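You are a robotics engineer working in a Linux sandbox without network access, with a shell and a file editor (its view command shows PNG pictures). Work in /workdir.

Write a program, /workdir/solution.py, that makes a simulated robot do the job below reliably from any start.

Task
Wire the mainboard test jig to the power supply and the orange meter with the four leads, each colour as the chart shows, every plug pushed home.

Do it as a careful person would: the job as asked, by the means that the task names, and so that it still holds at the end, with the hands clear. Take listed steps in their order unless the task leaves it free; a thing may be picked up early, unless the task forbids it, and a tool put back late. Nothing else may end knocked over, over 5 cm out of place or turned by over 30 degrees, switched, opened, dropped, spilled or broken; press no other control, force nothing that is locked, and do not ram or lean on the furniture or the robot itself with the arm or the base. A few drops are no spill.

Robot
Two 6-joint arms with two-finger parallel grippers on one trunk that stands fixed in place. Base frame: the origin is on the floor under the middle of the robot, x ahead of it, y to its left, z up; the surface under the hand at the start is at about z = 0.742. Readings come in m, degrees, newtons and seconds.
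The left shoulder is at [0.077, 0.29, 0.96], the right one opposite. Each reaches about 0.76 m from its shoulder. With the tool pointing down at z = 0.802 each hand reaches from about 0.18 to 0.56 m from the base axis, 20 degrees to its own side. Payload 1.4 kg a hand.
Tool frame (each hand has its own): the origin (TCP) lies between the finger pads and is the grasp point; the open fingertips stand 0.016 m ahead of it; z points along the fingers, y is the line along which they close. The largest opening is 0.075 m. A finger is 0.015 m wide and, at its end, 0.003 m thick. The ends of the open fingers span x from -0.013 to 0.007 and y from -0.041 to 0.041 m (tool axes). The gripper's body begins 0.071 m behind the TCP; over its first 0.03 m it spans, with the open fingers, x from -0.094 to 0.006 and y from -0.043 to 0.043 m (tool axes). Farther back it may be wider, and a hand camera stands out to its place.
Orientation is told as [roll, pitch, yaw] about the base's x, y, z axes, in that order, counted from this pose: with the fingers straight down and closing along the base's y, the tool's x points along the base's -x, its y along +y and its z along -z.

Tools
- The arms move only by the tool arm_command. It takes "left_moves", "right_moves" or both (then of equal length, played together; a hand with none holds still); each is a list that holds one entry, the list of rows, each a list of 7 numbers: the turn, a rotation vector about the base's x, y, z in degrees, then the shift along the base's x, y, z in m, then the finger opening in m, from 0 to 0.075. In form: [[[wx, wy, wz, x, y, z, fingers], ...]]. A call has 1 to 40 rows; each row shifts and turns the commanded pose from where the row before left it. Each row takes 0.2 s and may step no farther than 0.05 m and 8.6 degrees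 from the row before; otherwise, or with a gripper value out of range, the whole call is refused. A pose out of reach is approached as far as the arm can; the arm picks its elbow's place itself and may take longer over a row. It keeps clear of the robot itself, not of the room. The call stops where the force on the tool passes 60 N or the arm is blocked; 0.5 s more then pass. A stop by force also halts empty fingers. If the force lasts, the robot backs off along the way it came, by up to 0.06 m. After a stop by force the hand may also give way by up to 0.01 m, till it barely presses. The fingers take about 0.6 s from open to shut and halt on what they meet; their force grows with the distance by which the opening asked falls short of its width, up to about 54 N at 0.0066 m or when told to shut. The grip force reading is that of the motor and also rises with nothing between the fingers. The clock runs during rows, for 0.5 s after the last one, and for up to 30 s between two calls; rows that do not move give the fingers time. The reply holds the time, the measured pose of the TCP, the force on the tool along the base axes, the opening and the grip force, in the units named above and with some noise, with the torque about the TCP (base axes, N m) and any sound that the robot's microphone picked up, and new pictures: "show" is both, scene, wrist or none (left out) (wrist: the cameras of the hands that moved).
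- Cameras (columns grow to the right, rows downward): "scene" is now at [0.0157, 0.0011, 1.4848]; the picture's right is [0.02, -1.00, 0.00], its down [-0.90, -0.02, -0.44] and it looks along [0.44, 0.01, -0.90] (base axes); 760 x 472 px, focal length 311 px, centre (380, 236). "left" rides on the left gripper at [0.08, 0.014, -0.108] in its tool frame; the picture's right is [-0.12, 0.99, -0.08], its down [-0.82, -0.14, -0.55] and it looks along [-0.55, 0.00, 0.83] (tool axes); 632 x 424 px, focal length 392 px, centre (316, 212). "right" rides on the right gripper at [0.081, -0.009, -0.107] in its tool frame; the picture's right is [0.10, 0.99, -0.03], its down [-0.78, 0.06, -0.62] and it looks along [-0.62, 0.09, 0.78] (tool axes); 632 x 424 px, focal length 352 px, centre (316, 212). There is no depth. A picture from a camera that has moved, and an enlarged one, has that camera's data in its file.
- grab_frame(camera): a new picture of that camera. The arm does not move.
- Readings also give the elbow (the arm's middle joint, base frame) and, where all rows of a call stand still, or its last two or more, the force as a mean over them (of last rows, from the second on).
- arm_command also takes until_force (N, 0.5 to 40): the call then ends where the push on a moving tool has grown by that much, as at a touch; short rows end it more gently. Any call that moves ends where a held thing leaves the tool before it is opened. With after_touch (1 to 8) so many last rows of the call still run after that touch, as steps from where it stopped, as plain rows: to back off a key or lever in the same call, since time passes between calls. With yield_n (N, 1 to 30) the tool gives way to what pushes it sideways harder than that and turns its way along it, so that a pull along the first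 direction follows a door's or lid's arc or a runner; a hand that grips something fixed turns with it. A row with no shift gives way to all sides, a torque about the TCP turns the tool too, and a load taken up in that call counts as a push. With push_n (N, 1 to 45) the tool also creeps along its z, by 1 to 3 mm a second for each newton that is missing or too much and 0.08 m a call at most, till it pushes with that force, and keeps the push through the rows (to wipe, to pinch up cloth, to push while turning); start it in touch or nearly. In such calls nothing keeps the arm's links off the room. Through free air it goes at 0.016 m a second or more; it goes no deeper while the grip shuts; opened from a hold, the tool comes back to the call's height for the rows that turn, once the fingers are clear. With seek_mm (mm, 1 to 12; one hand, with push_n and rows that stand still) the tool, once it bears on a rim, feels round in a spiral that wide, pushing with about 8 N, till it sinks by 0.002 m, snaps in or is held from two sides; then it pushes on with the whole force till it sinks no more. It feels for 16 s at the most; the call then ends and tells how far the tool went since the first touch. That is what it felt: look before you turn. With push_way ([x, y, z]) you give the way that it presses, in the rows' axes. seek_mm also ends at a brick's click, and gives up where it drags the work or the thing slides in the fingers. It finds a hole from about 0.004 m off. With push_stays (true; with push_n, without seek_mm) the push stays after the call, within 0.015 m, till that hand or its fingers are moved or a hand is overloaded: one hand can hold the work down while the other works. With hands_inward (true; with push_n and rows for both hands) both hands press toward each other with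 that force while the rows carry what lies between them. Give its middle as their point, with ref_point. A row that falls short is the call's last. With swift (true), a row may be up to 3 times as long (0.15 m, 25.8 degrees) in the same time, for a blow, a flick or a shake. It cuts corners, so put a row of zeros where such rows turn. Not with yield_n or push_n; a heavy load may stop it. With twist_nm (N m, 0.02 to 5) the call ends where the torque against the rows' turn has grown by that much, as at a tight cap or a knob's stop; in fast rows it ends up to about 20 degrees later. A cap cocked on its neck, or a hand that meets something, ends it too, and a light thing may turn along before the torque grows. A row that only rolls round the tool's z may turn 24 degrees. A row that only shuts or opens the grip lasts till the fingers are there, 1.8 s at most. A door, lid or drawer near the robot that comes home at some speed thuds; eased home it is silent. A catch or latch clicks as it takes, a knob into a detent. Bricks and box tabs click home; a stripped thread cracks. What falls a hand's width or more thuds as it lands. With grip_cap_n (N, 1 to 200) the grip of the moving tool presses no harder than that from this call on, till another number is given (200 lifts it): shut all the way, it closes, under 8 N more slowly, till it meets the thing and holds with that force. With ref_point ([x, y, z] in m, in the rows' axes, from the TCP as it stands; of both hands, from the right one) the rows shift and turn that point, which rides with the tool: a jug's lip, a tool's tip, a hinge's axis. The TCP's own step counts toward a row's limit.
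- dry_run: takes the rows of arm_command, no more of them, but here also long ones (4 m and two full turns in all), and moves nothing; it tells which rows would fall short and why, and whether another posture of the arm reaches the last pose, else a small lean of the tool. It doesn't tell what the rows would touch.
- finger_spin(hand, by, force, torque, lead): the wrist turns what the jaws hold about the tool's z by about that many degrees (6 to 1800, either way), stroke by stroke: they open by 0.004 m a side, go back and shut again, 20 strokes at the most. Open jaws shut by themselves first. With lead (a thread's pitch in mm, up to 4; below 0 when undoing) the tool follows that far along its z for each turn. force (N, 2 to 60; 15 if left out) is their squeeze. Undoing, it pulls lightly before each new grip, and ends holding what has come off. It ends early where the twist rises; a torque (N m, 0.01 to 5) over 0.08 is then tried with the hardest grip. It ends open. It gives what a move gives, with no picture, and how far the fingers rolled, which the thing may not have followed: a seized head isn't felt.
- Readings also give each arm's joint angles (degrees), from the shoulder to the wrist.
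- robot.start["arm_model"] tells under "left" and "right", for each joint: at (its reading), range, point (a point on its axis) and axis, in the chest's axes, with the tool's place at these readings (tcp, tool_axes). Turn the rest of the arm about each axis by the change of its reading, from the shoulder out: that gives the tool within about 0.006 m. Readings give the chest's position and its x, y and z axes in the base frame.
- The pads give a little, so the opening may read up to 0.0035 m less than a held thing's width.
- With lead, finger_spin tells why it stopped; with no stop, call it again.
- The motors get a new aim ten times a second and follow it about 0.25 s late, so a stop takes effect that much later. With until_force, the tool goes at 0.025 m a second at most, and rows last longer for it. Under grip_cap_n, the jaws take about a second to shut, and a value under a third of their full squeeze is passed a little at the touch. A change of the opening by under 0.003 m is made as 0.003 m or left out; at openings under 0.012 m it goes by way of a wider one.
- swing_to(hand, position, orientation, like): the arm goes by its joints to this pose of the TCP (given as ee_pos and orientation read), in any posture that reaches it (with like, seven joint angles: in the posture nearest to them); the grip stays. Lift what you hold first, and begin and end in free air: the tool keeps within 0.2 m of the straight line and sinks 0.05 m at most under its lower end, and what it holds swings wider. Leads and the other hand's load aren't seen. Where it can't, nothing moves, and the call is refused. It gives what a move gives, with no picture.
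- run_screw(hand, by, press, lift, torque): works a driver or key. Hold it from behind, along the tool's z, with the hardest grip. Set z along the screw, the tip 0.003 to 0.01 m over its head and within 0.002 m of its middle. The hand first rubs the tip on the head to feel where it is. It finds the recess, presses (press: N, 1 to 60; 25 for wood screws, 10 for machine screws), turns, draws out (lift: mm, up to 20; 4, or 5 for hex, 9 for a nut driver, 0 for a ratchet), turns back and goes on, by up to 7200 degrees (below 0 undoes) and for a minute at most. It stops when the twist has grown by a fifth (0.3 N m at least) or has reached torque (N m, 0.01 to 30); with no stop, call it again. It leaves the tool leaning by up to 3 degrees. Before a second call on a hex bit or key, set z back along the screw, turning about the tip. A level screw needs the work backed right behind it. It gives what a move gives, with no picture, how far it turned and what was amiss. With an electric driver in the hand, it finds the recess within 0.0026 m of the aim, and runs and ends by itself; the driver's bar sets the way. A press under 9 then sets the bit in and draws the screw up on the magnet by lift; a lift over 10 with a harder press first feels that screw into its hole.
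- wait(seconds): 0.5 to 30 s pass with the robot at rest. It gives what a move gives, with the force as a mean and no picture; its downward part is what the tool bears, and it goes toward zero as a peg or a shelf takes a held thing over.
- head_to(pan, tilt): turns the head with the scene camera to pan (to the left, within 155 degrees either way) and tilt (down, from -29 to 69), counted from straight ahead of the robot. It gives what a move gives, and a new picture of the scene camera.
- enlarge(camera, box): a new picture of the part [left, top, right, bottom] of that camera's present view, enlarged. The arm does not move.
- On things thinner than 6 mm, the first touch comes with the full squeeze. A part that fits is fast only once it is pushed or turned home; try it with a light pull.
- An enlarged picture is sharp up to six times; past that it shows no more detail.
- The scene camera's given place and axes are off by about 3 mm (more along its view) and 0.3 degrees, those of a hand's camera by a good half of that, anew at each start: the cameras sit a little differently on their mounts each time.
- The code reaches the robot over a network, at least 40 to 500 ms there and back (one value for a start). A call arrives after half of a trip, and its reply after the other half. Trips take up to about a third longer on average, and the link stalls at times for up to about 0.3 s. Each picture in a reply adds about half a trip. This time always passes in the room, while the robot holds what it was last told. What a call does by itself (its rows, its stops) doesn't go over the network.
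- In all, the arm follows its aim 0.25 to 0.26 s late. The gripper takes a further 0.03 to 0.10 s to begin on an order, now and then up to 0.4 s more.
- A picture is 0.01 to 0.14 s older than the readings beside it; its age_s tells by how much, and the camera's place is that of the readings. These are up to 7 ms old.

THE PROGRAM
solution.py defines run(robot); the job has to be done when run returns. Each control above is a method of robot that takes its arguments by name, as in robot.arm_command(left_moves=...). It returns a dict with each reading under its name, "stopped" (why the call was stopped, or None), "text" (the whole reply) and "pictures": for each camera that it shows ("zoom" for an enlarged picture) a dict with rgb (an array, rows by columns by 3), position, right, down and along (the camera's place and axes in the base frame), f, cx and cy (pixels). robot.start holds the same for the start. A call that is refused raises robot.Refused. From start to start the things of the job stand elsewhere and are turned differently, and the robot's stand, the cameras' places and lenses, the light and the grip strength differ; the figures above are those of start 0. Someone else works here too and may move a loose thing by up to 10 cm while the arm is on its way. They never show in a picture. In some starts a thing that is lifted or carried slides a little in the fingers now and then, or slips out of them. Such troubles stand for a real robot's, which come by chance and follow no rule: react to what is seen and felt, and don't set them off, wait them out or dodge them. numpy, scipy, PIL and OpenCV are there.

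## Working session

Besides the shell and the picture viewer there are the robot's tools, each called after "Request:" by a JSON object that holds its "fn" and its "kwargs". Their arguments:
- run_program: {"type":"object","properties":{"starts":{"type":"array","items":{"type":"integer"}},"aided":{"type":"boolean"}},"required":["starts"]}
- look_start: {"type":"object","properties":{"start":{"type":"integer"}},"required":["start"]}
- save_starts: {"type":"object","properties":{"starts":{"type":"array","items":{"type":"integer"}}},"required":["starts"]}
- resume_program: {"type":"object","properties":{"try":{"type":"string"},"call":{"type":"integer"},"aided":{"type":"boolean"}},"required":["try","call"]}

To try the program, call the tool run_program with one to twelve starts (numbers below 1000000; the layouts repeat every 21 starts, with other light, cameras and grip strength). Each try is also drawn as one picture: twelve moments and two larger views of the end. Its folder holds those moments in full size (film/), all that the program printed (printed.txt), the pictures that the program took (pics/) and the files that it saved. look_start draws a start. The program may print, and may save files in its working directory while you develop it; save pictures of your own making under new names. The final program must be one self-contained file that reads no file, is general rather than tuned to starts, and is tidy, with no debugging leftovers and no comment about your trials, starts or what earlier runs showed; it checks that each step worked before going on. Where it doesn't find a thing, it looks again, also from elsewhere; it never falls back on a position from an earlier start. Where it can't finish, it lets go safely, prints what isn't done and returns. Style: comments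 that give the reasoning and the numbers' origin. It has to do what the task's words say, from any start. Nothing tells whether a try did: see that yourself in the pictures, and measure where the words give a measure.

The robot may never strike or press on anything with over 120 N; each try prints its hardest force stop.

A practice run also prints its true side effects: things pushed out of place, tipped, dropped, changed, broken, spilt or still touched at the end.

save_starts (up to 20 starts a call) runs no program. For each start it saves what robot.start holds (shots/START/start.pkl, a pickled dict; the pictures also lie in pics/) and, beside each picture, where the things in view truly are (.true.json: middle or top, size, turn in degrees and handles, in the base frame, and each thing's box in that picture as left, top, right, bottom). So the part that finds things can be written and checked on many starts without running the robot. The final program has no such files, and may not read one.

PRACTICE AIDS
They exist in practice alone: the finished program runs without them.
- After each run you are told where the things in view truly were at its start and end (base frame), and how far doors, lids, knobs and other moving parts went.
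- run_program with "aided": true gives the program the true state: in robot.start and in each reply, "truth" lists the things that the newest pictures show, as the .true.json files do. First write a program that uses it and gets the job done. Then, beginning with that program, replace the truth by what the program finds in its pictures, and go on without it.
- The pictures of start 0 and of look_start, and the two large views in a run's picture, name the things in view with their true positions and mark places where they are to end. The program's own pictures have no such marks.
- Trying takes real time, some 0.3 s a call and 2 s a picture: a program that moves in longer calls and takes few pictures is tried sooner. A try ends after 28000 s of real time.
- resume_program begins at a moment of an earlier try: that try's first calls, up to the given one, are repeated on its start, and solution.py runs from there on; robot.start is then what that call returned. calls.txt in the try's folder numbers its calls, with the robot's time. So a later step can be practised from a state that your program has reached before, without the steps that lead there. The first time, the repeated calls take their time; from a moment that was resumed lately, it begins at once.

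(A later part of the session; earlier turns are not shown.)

```bash
cd /workdir && cat src/j_job.py; cat t12.py; cat dev/off.py; cat dev/devlib.py
```

```text
# ---------------------------------------------------------------- the job


# `lifts` are the places over which a loose lead is to be held up. `options` are the good ways into the socket, and
# `insertion` is the one to take, or None if the plug is first to be laid ready for them.
Task = namedtuple('Task', 'cost name plug lifts options insertion')


class Job:
    def __init__(self, robot):
        self.link = Link(robot)
        self.bench = Bench(self.link)
        self.pilots = [Pilot(Arm(self.link, side), self.bench) for side in ('left', 'right')]
        self.random = np.random.default_rng(0)
        self.wiring, self.tries = {}, dict.fromkeys(SOCKET_NAMES, 0)
        self.failures = dict.fromkeys(SOCKET_NAMES, 0)      # how many of the latest tries in a row have gone wrong
        self.snapped = {}       # for each socket that has got its plug, whether that was heard to go home

    def look(self, points, focal, understand):
        """Take pictures of the points until they are understood, with the head turned another way each time."""
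        for pan in (0, 20, -20):
            try:
                return understand(self.bench.photograph(points, focal, pan))
            except Failed as trouble:
                print(f'Looking again: {trouble}.')
        raise Failed('the pictures could not be made sense of')

    def prepare(self):
        bench = self.bench
        for pilot in self.pilots:
            pilot.arm.move([Arm.PARK])
            calibrate_mount(pilot.arm)
        ahead = np.transpose(grid(np.arange(0.2, 0.76, 0.05), np.arange(-0.55, 0.56, 0.05), [bench.height]))
        self.look(ahead, 1150, bench.find_fixtures)
        self.wiring = self.look(bench.chart.points()[::50, ::50], 700, bench.read_chart)
        self.survey()
        calibrate(self.pilots, bench)
        self.look([bench.sockets[name].panel.origin for name in SOCKET_NAMES[3:]], 1150, bench.find_fixtures)
        self.survey()
        self.supply_at_first = bench.supply

    def survey(self):
        self.look(self.bench.ground().points()[::50, ::50], 1150, self.bench.survey)

    def partner(self, name):
        """The socket for the other end of the same lead."""
        return next(other for other in self.wiring if self.wiring[other] == self.wiring[name] and other != name)

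    def side(self, name):
        """-1 for a socket whose lead goes to the supply on the left, 1 if it goes to the meter on the right."""
        return -1 if 'supply' in name + self.partner(name) else 1

    def open_sockets(self):
        """The sockets whose turn it is. The jig is screwed down and comes first; the light meter comes last,
        when little is left to do that could pull at it. A socket that keeps failing is put off, then given up."""
        def rank(name):
            return self.tries[name] // 6, ['jig', 'supply', 'meter'].index(name.split()[0])

        names = [name for name in self.wiring if name not in self.bench.wired and self.tries[name] < 12]
        return [name for name in names if rank(name) == min(map(rank, names))]

    def trail(self, name):
        """Points from which a lead is to hang on its way to this socket, so that its lower plug comes to lie in the
        open on the lead's own side, with the cable straight and in front of the devices."""
        bench, colour = self.bench, self.wiring[name]
        places = self.random.uniform(MAT.low, MAT.high, (3000, 3)) * [1, 1, 0]
        spots = bench.frame.world(places[self.side(name) * places[:, 0] > 0.1])
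        front = pierce(bench.sockets[name].panel.world([0, -0.11, 0]), UP, bench.frame)
        free = bench.free_ground(colour, np.linspace(spots, (spots + front) / 2, 10))
        cost = 5 * np.maximum(0.06 - free[0], 0) + np.maximum(0.03 - free, 0).mean(0)
        cost += np.abs(norm(spots - front) - 0.28) - 0.3 * np.abs(bench.frame.local(spots)[:, 0])
        cost += 3 * np.maximum(0.14 - norm(spots - bench.supply.origin), 0)     # its tall case would bar the hand
        spot = spots[cost.argmin()]
        return [spot + along * (front - spot) + height * LEAD_LENGTH * UP
                for along, height in ((0, 1.1), (0.1, 0.78), (0.75, 0.45))]

    def resting_places(self, plug, options=()):
        """Poses on the mat round a plug, as middles and azimuths, and the cost of its lying there.

        A plug springs back by about 0.02 m and 25 degrees when it is let go. So it is not enough that one of
        the insertions can take it as it is laid: the poses round that one have to do too."""
        bench = self.bench
        x, _, z = bench.frame.local(plug.middle)
        starts = np.maximum(MAT.low[:2], [x - 0.3, -1]) + self.random.uniform(0, 0.025, 2)
        ranges = (np.arange(starts[0], min(x + 0.3, MAT.high[0]), 0.025), np.arange(starts[1], MAT.high[1], 0.025),
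                  plug.azimuth + np.arange(0, 360, 20) * DEG)
        xs, ys, azimuths = grid(*ranges)
        middles, ready = bench.frame.world(np.c_[xs, ys, z + 0 * xs]), np.zeros(len(xs), bool)
        for option in options:
            ready[~ready] = can_take(option.pilot, option.hold, middles[~ready], azimuths[~ready])
        costs = 60 * np.maximum(0.04 - bench.free_ground(plug.colour, middles), 0)
        costs += 100 * np.maximum(0.03 - bench.slack(plug.colour, middles), 0)
        for point in bench.course(plug)[200::10]:       # the cable's far part, which will stay where it lies
            costs += 8 * np.maximum(0.035 - norm(middles - point), 0)
        # The wider blur leads toward good poses that one move does not reach.
        for weight, blur in ((6, [0.8, 0.8, 1.25]), (3, [4, 1, 3])):
            chance = ndimage.gaussian_filter(ready.reshape([len(values) for values in ranges]) * 1.0, blur,
                                             mode=['constant', 'constant', 'wrap'])
            costs += weight * (1 - chance.ravel())
        return middles, azimuths, costs

    @staticmethod
    def choose_place(pilot, hold, plug, places):
        """The cost and the pose of the best of the resting places in which this hold can lay the plug."""
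        middles, azimuths, costs = places
        # A plug that is led pin first draws its cable straight behind it, and then stays as it is laid.
        shifts = middles - plug.middle - 0.05 * heading(azimuths)
        costs = costs + 6 * norm(shifts) - 6 * np.minimum((shifts * heading(azimuths)).sum(1), 0)
        costs += 0.4 * wrapped(azimuths - plug.azimuth) ** 2
        for some in np.array_split(np.argsort(costs), 20)[:12]:
            some = some[can_take(pilot, hold, middles[some], azimuths[some])]
            if len(some):
                return costs[some[0]], Frame.level(middles[some[0]], azimuths[some[0]])
        return np.inf, None

    def grips(self, plug):
        """Ways to take hold of a lead's end, as (cost, the plug as if its cable were straight, how far behind it)."""
        bench, course = self.bench, self.bench.course(plug)
        grips = [(bench.crowding(plug.colour, plug.middle, plug.azimuth, PLUG_WIDTH) / 30, plug, 0)] if plug.score else []
        seen = sample(bench.maps[plug.colour], bench.ground().pixel(course))
        lengths = np.cumsum(norm(np.diff(course, axis=0)))
        for i in range(15, len(course) - 15, 8):
            back, azimuth = lengths[i], azimuth_of(course[i - 15] - course[i + 15])
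            if 0.035 < back < 0.19 and seen[i - 15:i + 15].mean() > 0.8:
                grips.append((1 + 15 * back + bench.crowding(plug.colour, course[i], azimuth, 4 * MM) / 30,
                              plug._replace(middle=course[i] + back * heading(azimuth), azimuth=azimuth), back))
        return grips

    def lay_ready(self, plug, options, whim):
        """Move a plug that cannot be taken for its socket as it lies, by its body or else by its cable."""
        ways = [(cost + 0.01 * abs(lean) + whim * self.random.random(), pilot, end, back,
                 hold_at(lean * DEG, camera_ahead, back, self.bench.scale * PLUG_WIDTH))
                for cost, end, back in self.grips(plug)
                for pilot, camera_ahead, lean in itertools.product(self.pilots, (True, False), (0, 25, -25))]
        places, plans = self.resting_places(plug, options), []
        for cost, pilot, end, back, hold in sorted(ways, key=lambda way: way[0]):
            if len(plans) < 8 and can_take(pilot, hold, end.middle, [end.azimuth])[0]:
                more, place = self.choose_place(pilot, hold, end, places)
                plans.append((cost + more, pilot, end, back, hold, place))
        cost, pilot, end, back, hold, place = min(plans, key=lambda plan: plan[0], default=[None] * 6)
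        if not place:
            print('  rake')
            return rake(self.pilots, plug)
        print('  stage', pilot.arm.side, round(cost, 2), round(back, 3), self.bench.frame.local([end.middle, place.origin])[:, :2].ravel().round(3), round(end.azimuth / DEG), round(azimuth_of(place.axes[:, 0]) / DEG))
        pick(pilot, end, hold, CABLE_READS if back else PLUG_READS)
        lay_down(pilot, place)

    def turn_to(self, colour):
        for pilot in self.pilots:
            pilot.colour = colour

    def options(self, name):
        """The good ways into a socket, the best first. Each failure makes the choice wider."""
        self.turn_to(self.wiring[name])
        toward = unit(self.bench.sockets[self.partner(name)].panel.origin - self.bench.sockets[name].panel.origin)
        options = sorted((option for pilot in self.pilots for option in insertions(pilot, name, toward)),
                         key=lambda option: option.cost)
        return [option for option in options if option.cost < options[0].cost + 1 + 0.3 * self.tries[name]]

    def supply_turn(self, names):
        """By how much the supply has to be turned for a hand to get at these sockets. In all it stays within 22 degrees."""
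        bench, supply, costs = self.bench, self.bench.supply, {}
        turned = azimuth_of(supply.axes[:, 0] @ self.supply_at_first.axes)
        for angle in np.array([0, -7, 7, -14, 14]) * DEG:
            if not costs or (costs[0] > 4 and abs(turned + angle) < 22 * DEG):
                bench.place_supply(supply @ Frame.level(SUPPLY_PIVOT, angle) @ Frame.level(-SUPPLY_PIVOT, 0))
                worst = max(min((option.cost for option in self.options(name)), default=20) for name in names)
                costs[angle] = worst + 2.5 * (angle != 0) + 4 * abs(angle)
        bench.place_supply(supply)
        return min(costs, key=costs.get)

    def tasks(self, name):
        """What could be done next for this socket, one task for each loose plug of its colour."""
        bench, colour, options = self.bench, self.wiring[name], self.options(name)
        trail = [] if bench.anchors(colour) else self.trail(name)
        for plug in bench.plugs:
            if plug.colour == colour and options:
                course, free = bench.course(plug), bench.uncovered(plug)
                covered = 1 - len(free) / len(course)
                # Cables that lie on this one ride up on its far plug by a hand's length before they slide off,
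                # and that should be well away from the bench's edge.
                x, y, _ = bench.frame.local(free[-1])
                top = bench.frame.world([x, np.clip(y, -0.14, -0.1), LEAD_LENGTH + 0.07 + 0.18 * (covered > 0)])
                lifts = trail and [top, *trail]
                crowding = bench.crowding(colour, plug.middle, plug.azimuth, PLUG_WIDTH)
                # Of two sockets, the one goes first that the other's lead will arch over.
                cost = (covered > 0) + 4 * covered + min(crowding / 30, 3) + 0.5 * self.tries[name]
                cost += {'jig GND': 1, 'jig REF': 1, 'meter V': 3}.get(name, 0)
                # A plug in front of the supply goes before another one is plugged in above it.
                cost -= 3 * ('supply' in name and norm(plug.middle - bench.supply.origin) < 0.08)
                print('   task', name, bench.frame.local(plug.middle)[:2].round(2), round(plug.azimuth / DEG), 'covered %.1f' % covered, 'crowd', crowding, round(cost, 1))
                # An arm that has to stretch beyond 0.5 m cannot hold a lead up as high as it should.
                extras = np.array([option.cost + sum(10 * max(norm((spot - option.pilot.arm.foot)[:2]) - 0.5, 0)
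                                                     for spot in lifts) for option in options])
                good = [option._replace(cost=extra) for option, extra in zip(options, extras - extras.min())
                        if extra < 2]
                # Where it has failed twice running, the plug had better lie somewhere else.
                yield Task(cost + (-1 if self.failures[name] % 3 == 2 else 2), name, plug, lifts, good, None)
                for option in good:
                    if (plug.score and crowding <= 20 + 10 * self.tries[name] and
                            can_take(option.pilot, option.hold, plug.middle, [plug.azimuth])[0]):
                        extra = self.random.uniform(0, 2) if self.failures[name] else option.cost
                        yield Task(cost + (option.cost + extra) / 2, name, plug, lifts, good, option)

    def work_on(self, task):
        """Plug the task's socket, or else lay its plug ready for that."""
        bench, name, insertion = self.bench, task.name, task.insertion
        self.turn_to(task.plug.colour)
        print(name, task.plug.colour, bench.frame.local(task.plug.middle)[:2].round(2), insertion and (insertion.pilot.arm.side, round(insertion.cost, 1), insertion.hold.axes[0].round(2)))
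        if not insertion:
            return self.lay_ready(task.plug, task.options, whim=0.3 + min(self.failures[name], 3))
        pilot = insertion.pilot
        pick(pilot, task.plug, insertion.hold, PLUG_READS)
        # The leads lie woven together, and would hook into each other once both their ends were in. So a loose
        # one is peeled up, lifted free, and trailed down again on its own side on the way to the socket.
        for top in task.lifts:
            dangle(pilot, top)
        hole = sight_socket(insertion, name)
        if hole is None and 'supply' in name and self.tries[name] % 2:
            raise Failed('it was not seen where it had been')
        if pilot.arm.read('grip_width') < PLUG_READS[0]:
            raise Failed('the plug has slipped from the fingers')
        pin = Pin(insertion, bench.sockets[name].panel.origin if hole is None else hole)
        self.snapped[name] = pin.insert(twist=40 if 'supply' in name else 14)
        bench.wired[name] = task.plug.colour

    def put_down(self, pilot):
        """Lay what the hand holds on free ground nearby."""
        if pilot.arm.grip(0) < CABLE_READS[0]:
            pilot.hold = None
            return
        held = pilot.arm.frame() @ pilot.hold.inverse()
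        below = pierce(held.origin, UP, self.bench.ground().frame)
        plug = Plug(pilot.colour, below, azimuth_of(held.axes[:, 1]) - 90 * DEG, 1)
        _, place = self.choose_place(pilot, pilot.hold, plug, self.resting_places(plug))
        if not place:
            raise Failed(f'no place was found for the {pilot.colour} lead')
        lay_down(pilot, place)

    def clear_away(self):
        """Lay down whatever is held, and park. A hand that cannot lay its lead down lets go where it is."""
        for attempt, pilot in itertools.product(range(6), self.pilots):
            try:
                if pilot.hold and attempt < 3:
                    self.put_down(pilot)
                if pilot.arm.opening == 0:
                    pilot.arm.grip(JAW_GAP)
                pilot.hold = None
                if np.abs(pilot.arm.q - Arm.PARK).max() > 10 * DEG:
                    pilot.hop(Arm.PARK)
            except Failed as trouble:
                print(f'Clearing away: {trouble}.')

    def step(self):
        """Do the most promising thing for the sockets whose turn it is."""
        names = self.open_sockets()
        angle = 'supply' in names[0] and self.supply_turn(names)
        tasks = [] if angle else [task for name in names for task in self.tasks(name)]
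        task = min(tasks, key=lambda task: task.cost, default=None)
        name = task.name if task else names[0]
        self.tries[name] += 1
        try:
            if angle:
                print('turning supply', angle / DEG)
                turn_supply(self.pilots, angle)
            elif task:
                self.work_on(task)
            else:
                raise Failed('neither arm reaches it')
            self.failures[name] = 0
        except Failed as trouble:
            self.failures[name] += 1
            print(f'{name}: {trouble}.')
        self.clear_away()
        self.survey()

    def report(self):
        doubts = [f'{name} has no plug' if name not in self.bench.wired else
                  f'the plug in {name} was not heard to snap home' if not self.snapped[name] else
                  f'the plug in {name} was not seen at the end' if name in self.bench.unseen else None
                  for name in self.wiring] or ['the chart was not read']
        print(f"Not done: {'; '.join(filter(None, doubts))}." if any(doubts) else 'All eight plugs are home.')


def run(robot):
    job = Job(robot)
    try:
        job.prepare()
        while job.open_sockets():
            job.step()
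    except Failed as trouble:
        print(f'Giving up: {trouble}.')
    job.report()
exec(open('/workdir/dev/off.py').read())
ims=[]
for R in sys.argv[1:]:
    G=surveys(R); n=len(glob.glob(R+'/s*.pkl')); G=G[-n:]; first=None
    for k in range(n):
        job=load_job(R+'/s%d.pkl'%k); b=job.bench
        names=[x for x in job.wiring if x not in b.wired and 'supply' not in x]
        if not names: continue
        P=Patch(b.ground().frame,(-0.2,0.45),(-0.06,0.1),0.8*MM); im=rectify([loadview(f) for f in G[k]],P); M={c:m>0.5 for c,m in lead_maps(im,b.mat).items()}
        first=first or {c:grown(m,5) for c,m in M.items()}
        for name in names:
            axis=P.pixel(pierce(b.eye,b.sockets[name].panel.world(np.outer(np.linspace(0,0.02,6),UP))-b.eye,P.frame))
            for c in M:
                px=pixels_of(opened(M[c]&~first[c],3))
                if not len(px): continue
                d=norm(px[:,None]-axis).min(1)*0.8; a=(d<8).sum()
                if a>3:
                    x,y=np.int32(axis[0]); crop=cv2.resize(im[y-45:y+45,x-45:x+45],None,fx=2,fy=2); cv2.putText(crop,'%s s%d %s %d'%(R[-2:],k,c[:3],a),(2,14),0,0.55,(255,0,255),2); ims.append(crop)
show(ims,8); print(len(ims))
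import sys,json,glob,os,pickle,time
import numpy as np, cv2
np.set_printoptions(precision=4,suppress=True,linewidth=220)
_src=''.join(open(f).read() for f in sorted(glob.glob('/workdir/src/*.py')))
open('/tmp/all_src.py','w').write(_src)
exec(compile(_src,'/tmp/all_src.py','exec'))
def loadpic(f):
    p=json.load(open(f[:-4]+'.json')); p['rgb']=cv2.imread(f)[...,::-1].copy(); return p
def loadview(f): return View(loadpic(f))
def show(ims,cols=2,out='/workdir/view/a.png',s=1):
    ims=[i if i.ndim==3 else np.dstack([i]*3) for i in ims]
    ims=[np.clip(i,0,255).astype(np.uint8) for i in ims]
    if s!=1: ims=[cv2.resize(i,None,fx=s,fy=s,interpolation=cv2.INTER_AREA if s<1 else cv2.INTER_CUBIC) for i in ims]
    h=max(i.shape[0] for i in ims);w=max(i.shape[1] for i in ims)
    ims=[np.pad(i,((0,h-i.shape[0]),(0,w-i.shape[1]),(0,0))) for i in ims]
    while len(ims)%cols: ims.append(ims[0]*0)
    cv2.imwrite(out,np.vstack([np.hstack(ims[i:i+cols]) for i in range(0,len(ims),cols)])[...,::-1])
def survey_data(n,run='020'):
    d=f'/workdir/runs/{run}_start{n}'
    Z=[loadview(f) for f in sorted(glob.glob(d+'/pics/*zoom.png'))]
    whole=loadview(sorted(glob.glob(d+'/pics/*scene.png'))[-1])
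    log=pickle.load(open(d+'/log.pkl','rb'))
    return whole,Z,log[4][2]['truth']
def shot_truth(n):
    j=json.load(open(glob.glob(f'/workdir/shots/{n%21}/**/*scene*.true.json',recursive=True)[0])); return j if isinstance(j,list) else j.get('things',j)
def bench_of(n):
    whole,Z,truth=survey_data(n)
    b=Bench(None); b.height=np.median([t['foot_top_z'][0] for t in truth if 'plug' in t['name']])
    V=[whole]+Z; b.find_fixtures(V); b.wiring=b.read_chart(V); b.survey(V)
    return b,V,truth
def overlay(b):
    P=b.ground(); im=np.full(P.shape+(3,),200.0)
    for c,m in b.maps.items(): im+=m[...,None]*(np.array(LEAD_COLOURS[c])*140-im)
    im=np.uint8(im)
    for p in b.plugs:
        a=P.pixel(p.middle).astype(int);e=P.pixel(p.middle+0.04*heading(p.azimuth)).astype(int)
        cv2.line(im,tuple(a),tuple(e),(0,160,0),2);cv2.putText(im,'%.2f'%p.score,tuple(a+[0,-15]),0,0.8,(150,0,150),2)
    return im
class FakeRobot:
    class Refused(Exception): pass
    def __init__(s,n): s.start=pickle.load(open(f'/workdir/shots/{n%21}/start.pkl','rb'))
def fake_arm(n,side):
    class A(Arm):
        fq=Arm.PARK
        @property
        def q(s): return s.fq
        def move(s,path,rest=0): s.path=path; s.fq=path[-1]
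    return A(Link(FakeRobot(n)),side)
def scat(x,y,c=None,w=270,h=170,yr=None,line=False):
    im=np.full((h,w,3),255,np.uint8);x=np.asarray(x);y=np.asarray(y);y0,y1=(y.min(),y.max()) if yr is None else (np.median(y)-yr,np.median(y)+yr)
    P=np.c_[10+(w-20)*(x-x.min())/(np.ptp(x)+1e-9),h-14-(h-28)*(y-y0)/(y1-y0+1e-9)].astype(int)
    for i,p in enumerate(P): cv2.circle(im,tuple(p),3,(220,0,0) if c is None or c[i] else (0,0,220),-1)
    if line: cv2.polylines(im,[P.astype(np.int32)],False,(0,0,0))
    cv2.putText(im,'x %.2f..%.2f y %.2f..%.2f'%(x.min(),x.max(),y0,y1),(3,11),0,0.38,(0,0,0));im[-1]=0;im[:,-1]=0;return im
def bench_any(n):
    if n!=10: return bench_of(n or 21)[0]
    V=[loadview(f) for f in sorted(glob.glob(f'/workdir/runs/021_start10/pics/*.png'))[3:12]]
    b=Bench(None);b.height=0.741;b.find_fixtures(V);b.wiring=b.read_chart(V);b.survey(V);return b
def benches():
    if not os.path.exists('/tmp/benches.pkl'):
        B=[bench_any(n) for n in range(11)]
        for b in B: b.views=None
        pickle.dump(B,open('/tmp/benches.pkl','wb'))
    return pickle.load(open('/tmp/benches.pkl','rb'))
import types
def load_job(path):
    m=types.ModuleType('solmod'); m.__dict__.update(globals()); sys.modules['solmod']=m
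    return pickle.load(open(path,'rb'))
def sights(R):
    fs=sorted(glob.glob(R+"/pics/*.png"),key=lambda f:int(os.path.basename(f).split("_")[0]))
    return [(a,b) for a,b in zip(fs,fs[1:]) if ('left' in a or 'right' in a) and 'zoom' in b][4:]
def surveys(R):
    G=[];cur=None
    for f in sorted(glob.glob(R+'/pics/*.png'),key=lambda f:int(os.path.basename(f).split('_')[0])):
        if 'scene' in f: cur=[f]; G.append(cur)
        elif 'zoom' in f and cur is not None: cur.append(f)
        else: cur=None
    return [g for g in G if len(g)>2]

import pickle,time,sys,types
np.set_printoptions(precision=4,suppress=True,linewidth=250,legacy='1.25')
class Rec:
    def __init__(s,robot): s.r=robot; s.log=[('start',{},s.strip(robot.start))]; s.Refused=robot.Refused; s.start=robot.start; s.last=robot.start; s.base=0
    def strip(s,r):
        r=dict(r); r['pictures']={c:{k:v for k,v in p.items() if k!='rgb'} for c,p in r.get('pictures',{}).items()}; return r
    def __getattr__(s,n):
        if n.startswith('__'): raise AttributeError(n)
        def f(**k):
            r=getattr(s.r,n)(**k); s.log.append((n,k,s.strip(r))); s.last=r
            if r.get('heard') or r.get('stopped'): print('  [%d] heard'%(len(s.log)-1+s.base),r.get('heard'),'stopped',r.get('stopped'))
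            if 'out of reach' in r.get('text',''): print([l for l in r['text'].split(chr(10)) if 'reach' in l])
            return r
        return f
    def save(s): pickle.dump(s.log,open('log.pkl','wb'))
def _mod():
    m=types.ModuleType('solmod'); m.__dict__.update(globals()); m.__name__='solmod'; sys.modules['solmod']=m
    for v in list(globals().values()):
        if isinstance(v,type) and v.__module__==__name__: v.__module__='solmod'
    Link.__getstate__=lambda s:{'x':0}
def keep(rb,name,state):
    _mod(); pickle.dump(state,open(name+'.pkl','wb')); print('KEPT',name,'at call',len(rb.log)-1+rb.base,'t',round(rb.last.get('time',0)),'cpu',round(time.process_time()))
def back(rb,path):
    _mod(); st=pickle.load(open(path,'rb')); st.link.robot=rb; st.link.readings=rb.start; st.link.snaps=0; return st
def true_plug(rb,near,cam='scene'):
    T=[t for t in rb.last.get('truth',[]) if 'plug' in t['name']]
    return min(T,key=lambda t:norm(t['centre']-near)) if T else None
def plug_of(b,col,i): return sorted([p for p in b.plugs if p.colour==col],key=lambda p:b.frame.local(p.middle)[0])[i]
def tp(rb,near,cam='scene'):
    r=rb.grab_frame(camera=cam); t=true_plug(rb,near)
    return t
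```

```bash
cd /workdir && cat surv.py t10.py ed.py && W=200 python3 ins.py runs/051_start27 | head -70; python3 surv.py runs/051_start27 6,7,8 0.9 1
```

```text
exec(open('/workdir/dev/off.py').read())
# usage: surv.py RUN steps(comma) [scale] [cols]
R=sys.argv[1]; steps=[int(x) for x in sys.argv[2].split(',')]; s=float(sys.argv[3]) if len(sys.argv)>3 else 0.5
G=surveys(R); n=len(glob.glob(R+'/s*.pkl')); first=min(int(os.path.basename(f)[1:-4]) for f in glob.glob(R+'/s*.pkl')); G=G[-n:]
ims=[]
for k in steps:
    b=load_job(R+'/s%d.pkl'%k).bench; P=b.ground(); im=rectify([loadview(f) for f in G[k-first]],P)
    for p in b.plugs:
        cv2.circle(im,tuple(P.pixel(p.middle+0.04*heading(p.azimuth)).astype(int)),5,(0,255,0) if p.score else (255,0,255),-1)
    cv2.putText(im,'s%d'%k,(10,100),0,1.5,(255,0,255),3); ims.append(im[50:])
show(ims,int(sys.argv[4]) if len(sys.argv)>4 else 2,s=s)
exec(open('/workdir/dev/off.py').read())
def upgrade(job,R):
    for p,e in zip(job.pilots,pickle.load(open('/tmp/err_%s.pkl'%R[5:],'rb'))):
        if len(p.arm.error)<24: p.arm.error=np.r_[p.arm.error,np.zeros(6)]; p.arm.limits[2,0]=18*DEG
    if not hasattr(job,'failures'): job.failures=dict.fromkeys(SOCKET_NAMES,0)
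def pick(*a): pass
def lay_down(*a): pass
def rake(*a): pass
R=sys.argv[1]
for k in sys.argv[2].split(','):
    job=load_job(R+'/s%s.pkl'%k); upgrade(job,R); t=time.time()
    import io,contextlib
    with contextlib.redirect_stdout(io.StringIO()): task=min((t for n in job.open_sockets() for t in job.tasks(n)),key=lambda t:t.cost)
    print(k,task.name,task.insertion is not None,[(o.pilot.arm.side[0],round(float(o.cost),1),o.hold.axes[0,::2].round(1).tolist()) for o in task.options],round(time.time()-t))
    if not task.insertion: job.turn_to(task.plug.colour); job.lay_ready(task.plug,task.options,0.3); print(round(time.time()-t))
def sub(f,a,b):
    f='/workdir/src/'+f+'.py'; s=open(f).read(); assert s.count(a)==1,(f,a,s.count(a)); open(f,'w').write(s.replace(a,b))
def between(f,a,b,new):
    f='/workdir/src/'+f+'.py'; s=open(f).read(); i=s.index(a); j=s.index(b,i) if b else len(s); open(f,'w').write(s[:i]+new+s[j:])
== runs/051_start27
 <s0@98> jig 19 V red [ 0.09 -0.07] ('left', 0.7, ([-0.64,  0.  ,  0.77]))
   g10.9 r0.89[-1.3 -1.1 -0.6]      |t -4 -2 -0 -0 -0 |s(-0) -0.4 -0.4 -0.3 -0.1 -0.1 0.8 2.4 3.0 3.5 |p(0.8,0.8) 8 11 12 12 13 14 15 17 |uF13/11 14
 <s1@162> jig TEST yellow [-0.04 -0.16] ('right', 0.5, ([0.87, 0.  , 0.48]))
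   g10.9 r0.86[ 0.1 -0.1 0.1]      |t -4 -2 -0 -0 0 |s(1) 0.3 0.3 0.5 0.7 1.0 1.8 3.6 4.8 |p(-0.7,-2.4) 9 12 14 15 17 |uF11/6 15
 <s2@221> jig REF blue [-0.06 -0.22] ('left', 0.2, ([0.87, 0.  , 0.48]))
   g10.9 r0.77[ 0.2 0.6 -0. ]      |t -4 -2 -1 -1 |s(0) -1.0 -1.0 -1.0 -0.3 -0.5 -0.5 -0.5 -0.5 -0.6 -0.5 -0.6 -0.6 -0.4 |t -24 -4 -2 -1 -1 |s(2) -1.0 -1.0 -0.8 -0.6 -0.5 -0.5 -0.5 -0.5 -0.4 -0.5 -0.4 -0.3 |t -24 -4 -2 -1 -1 |s(-2) -1
 <s3@324> jig GND black [ 0.18 -0.21] ('left', 0.7, ([-0.64,  0.  ,  0.77]))
   g10.9 r0.89[-1.5 -0.4 -0.5]      |t -4 -2 1 1 2 2 |s(0) 1.9 1.9 1.6 2.0 1.9 1.6 4.5 5.1 5.6 |p(0.6,1.0) 11 13 14 15 16 16 18 20 |uF15/10 17
 <s4@390> supply - black [-0.33 -0.14] ('left', 1.3, ([-0.77,  0.  ,  0.64]))
   g11.2 r0.51[1.4 1.4 1.3]      |t -4 -2 -0 2 3 3 |s(-0) 3.5 3.6 3.7 3.8 3.6 4.3 6.3 6.8 7.6 |p(1.9,0.8) 11 14 16 16 17 21 23 27 |uF5/7 27
 <s5@450> supply + red [-0.36 -0.18] ('left', 0.3, ([-0.64,  0.  ,  0.77]))
   g10.9 r0.88[-0. -0.9 0. ]      |t -4 -2 -1 2 4 4 4 |s(1) 4.4 4.4 4.2 4.3 4.8 5.1 6.3 7.3 |p(-0.1,-1.1) 10 12 14 17 19 21 21 22 24 24 |uF11/8 26
 <s6@512> meter COM blue [ 0.26 -0.18] ('left', 0.7, ([0.87, 0.  , 0.48]))
   g10.9 r0.42[-11.2 -18.9  2.7] r0.46[1.2 0.6 1.1]      |t -4 -3 -2 1 2 2 |s(-0) 2.3 2.3 3.2 3.6 3.3 5.0 6.6 7.4 |p(-0.2,-2.1) 13 15 16 18 19 20 22 23 26 30 31 32 34 38
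  [569] heard None stopped stopped in row 2 (left hand): the force on the tool passed its limit at 73 N (the readings are from after the stop); the commanded pose is now the measured one
Leaving the plug as it is: stopped in row 2 (left hand): the force on the tool passed its limit at 73 N (the readings are from after the stop); the commanded pose is now the measured one.
 <s7@580> meter V yellow [ 0.35 -0.18] None
  stage right 0.54 0 [ 0.3452 -0.1793  0.2893 -0.2096] 210 169
   g11.2 <s8@618> UNSEEN ['meter COM']
meter V yellow [ 0.29 -0.22] ('right', 0.4, ([0.87, 0.  , 0.48]))
   g11.2 r0.57[ 21.5 -17.5  1.7]      |t -13 |s(-1) -14.4 -14.4 -13.7 -13.5 -13.3 -12.9 -12.9 -13.0 -12.9 -12.8 -12.5 -12.7 |t -16 -12 |s(0) -12.8 -12.8 -12.4 -12.3 -12.2 -12.3 -12.0 -12.0 -12.1 -12.1 -11.5 -11.8 |t -15 -12 |s(-4) -11.6 
meter V: the pin did not find the hole.
 <s9@755> UNSEEN ['meter COM']
meter V yellow [ 0.34 -0.15] ('right', 0.8, ([0.92, 0.  , 0.39]))
   g10.9 r0.4[2.8 1.6 5.3] r0.74[ -2.8 -20.9 -9.6] r0.55[ 8.2 -11.4  8.4] r0.39[-1.1 15.9 10.3]      |t -13 |s(-1) -12.7 -12.7 -12.2 -11.9 -11.7 -11.7 -11.6 -12.0 -11.5 -11.5 -11.4 -10.9 -10.2 -9.7 -9.3 |t -13 -9 |s(2) -9.1 -9.1 -8.5 -8.4 -8.2 -8.2 -8.1 -8.1 -7.9 -7.8 -7.9 -7.7 -7.8 |t -12 -9 |s(-1)
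meter V: the pin did not find the hole.
['right hand out of reach, approached as far as the arm can: row 3 (row 3: joint 4 at its end (1 is at the shoulder); short by 0.013 m and 0.0 degrees)']
 <s10@897> meter V yellow [ 0.35 -0.19] None
  stage right 0.27 0 [ 0.3528 -0.1856  0.3517 -0.2048] 188 -173
   g10.9 <s11@935> meter V yellow [ 0.35 -0.2 ] None
  stage right 0.44 0 [ 0.3493 -0.2016  0.3302 -0.2096] 188 -172
   g10.9 <s12@973> meter V yellow [ 0.33 -0.21] ('right', 0.8, ([0.92, 0.  , 0.39]))
   g10.9 r0.67[ 5.8 -5.7 7.5] r0.47[-2.5 15.1 9.2] r0.45[-9.1 17.9 0.6] r0.53[-4.5 12.3 8.1] r0.52[ 9.1 -7.9 7.1]      |t -9 |s(-1) -9.4 -9.4 -9.0 -8.7 -8.3 -8.3 -7.9 -7.9 -7.8 -7.3 -7.4 -7.6 |t -20 -9 |s(2) -8.8 -8.8 -8.5 -7.9 -7.7 -7.4 -7.5 -7.3 -7.0 -6.8 -6.9 -6.6 -6.9 -6.7 |t -20 -9 |s(-2) -9.2 -9.2 -8.8 -8.7 -8.
meter V: the pin did not find the hole.
 <s13@1115> meter V yellow [ 0.35 -0.13] ('right', 0.4, ([0.87, 0.  , 0.48]))
   g11.2 r0.6[ 20.9 -18.  2.1] r0.37[ 6.3 -1.2 5.4] r0.66[ 4.4 -0.7 7.5] r0.39[-15.  17.4 -0.5] r0.36[-8.4 14.3 4.5]      |t -11 |s(-1) -10.8 -10.8 -10.6 -10.0 -10.0 -9.7 -9.5 -9.2 -9.2 -9.0 -8.9 -8.6 -8.4 -8.5 |t -18 -9 |s(3) -9.9 -9.9 -9.4 -9.0 -8.7 -8.6 -8.3 -8.0 -8.0 -7.8 -7.7 -7.5 -7.1 |t -16 -8 |s(-7) -7.5 -7.5 -6
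  [1201] heard None stopped stopped in row 3 (right hand): the arm was blocked; the commanded pose is now the measured one
Leaving the plug as it is: stopped in row 3 (right hand): the arm was blocked; the commanded pose is now the measured one.
 <s14@1212> Not done: the plug in meter COM was not heard to snap home; the plug in meter V was not heard to snap home.
```

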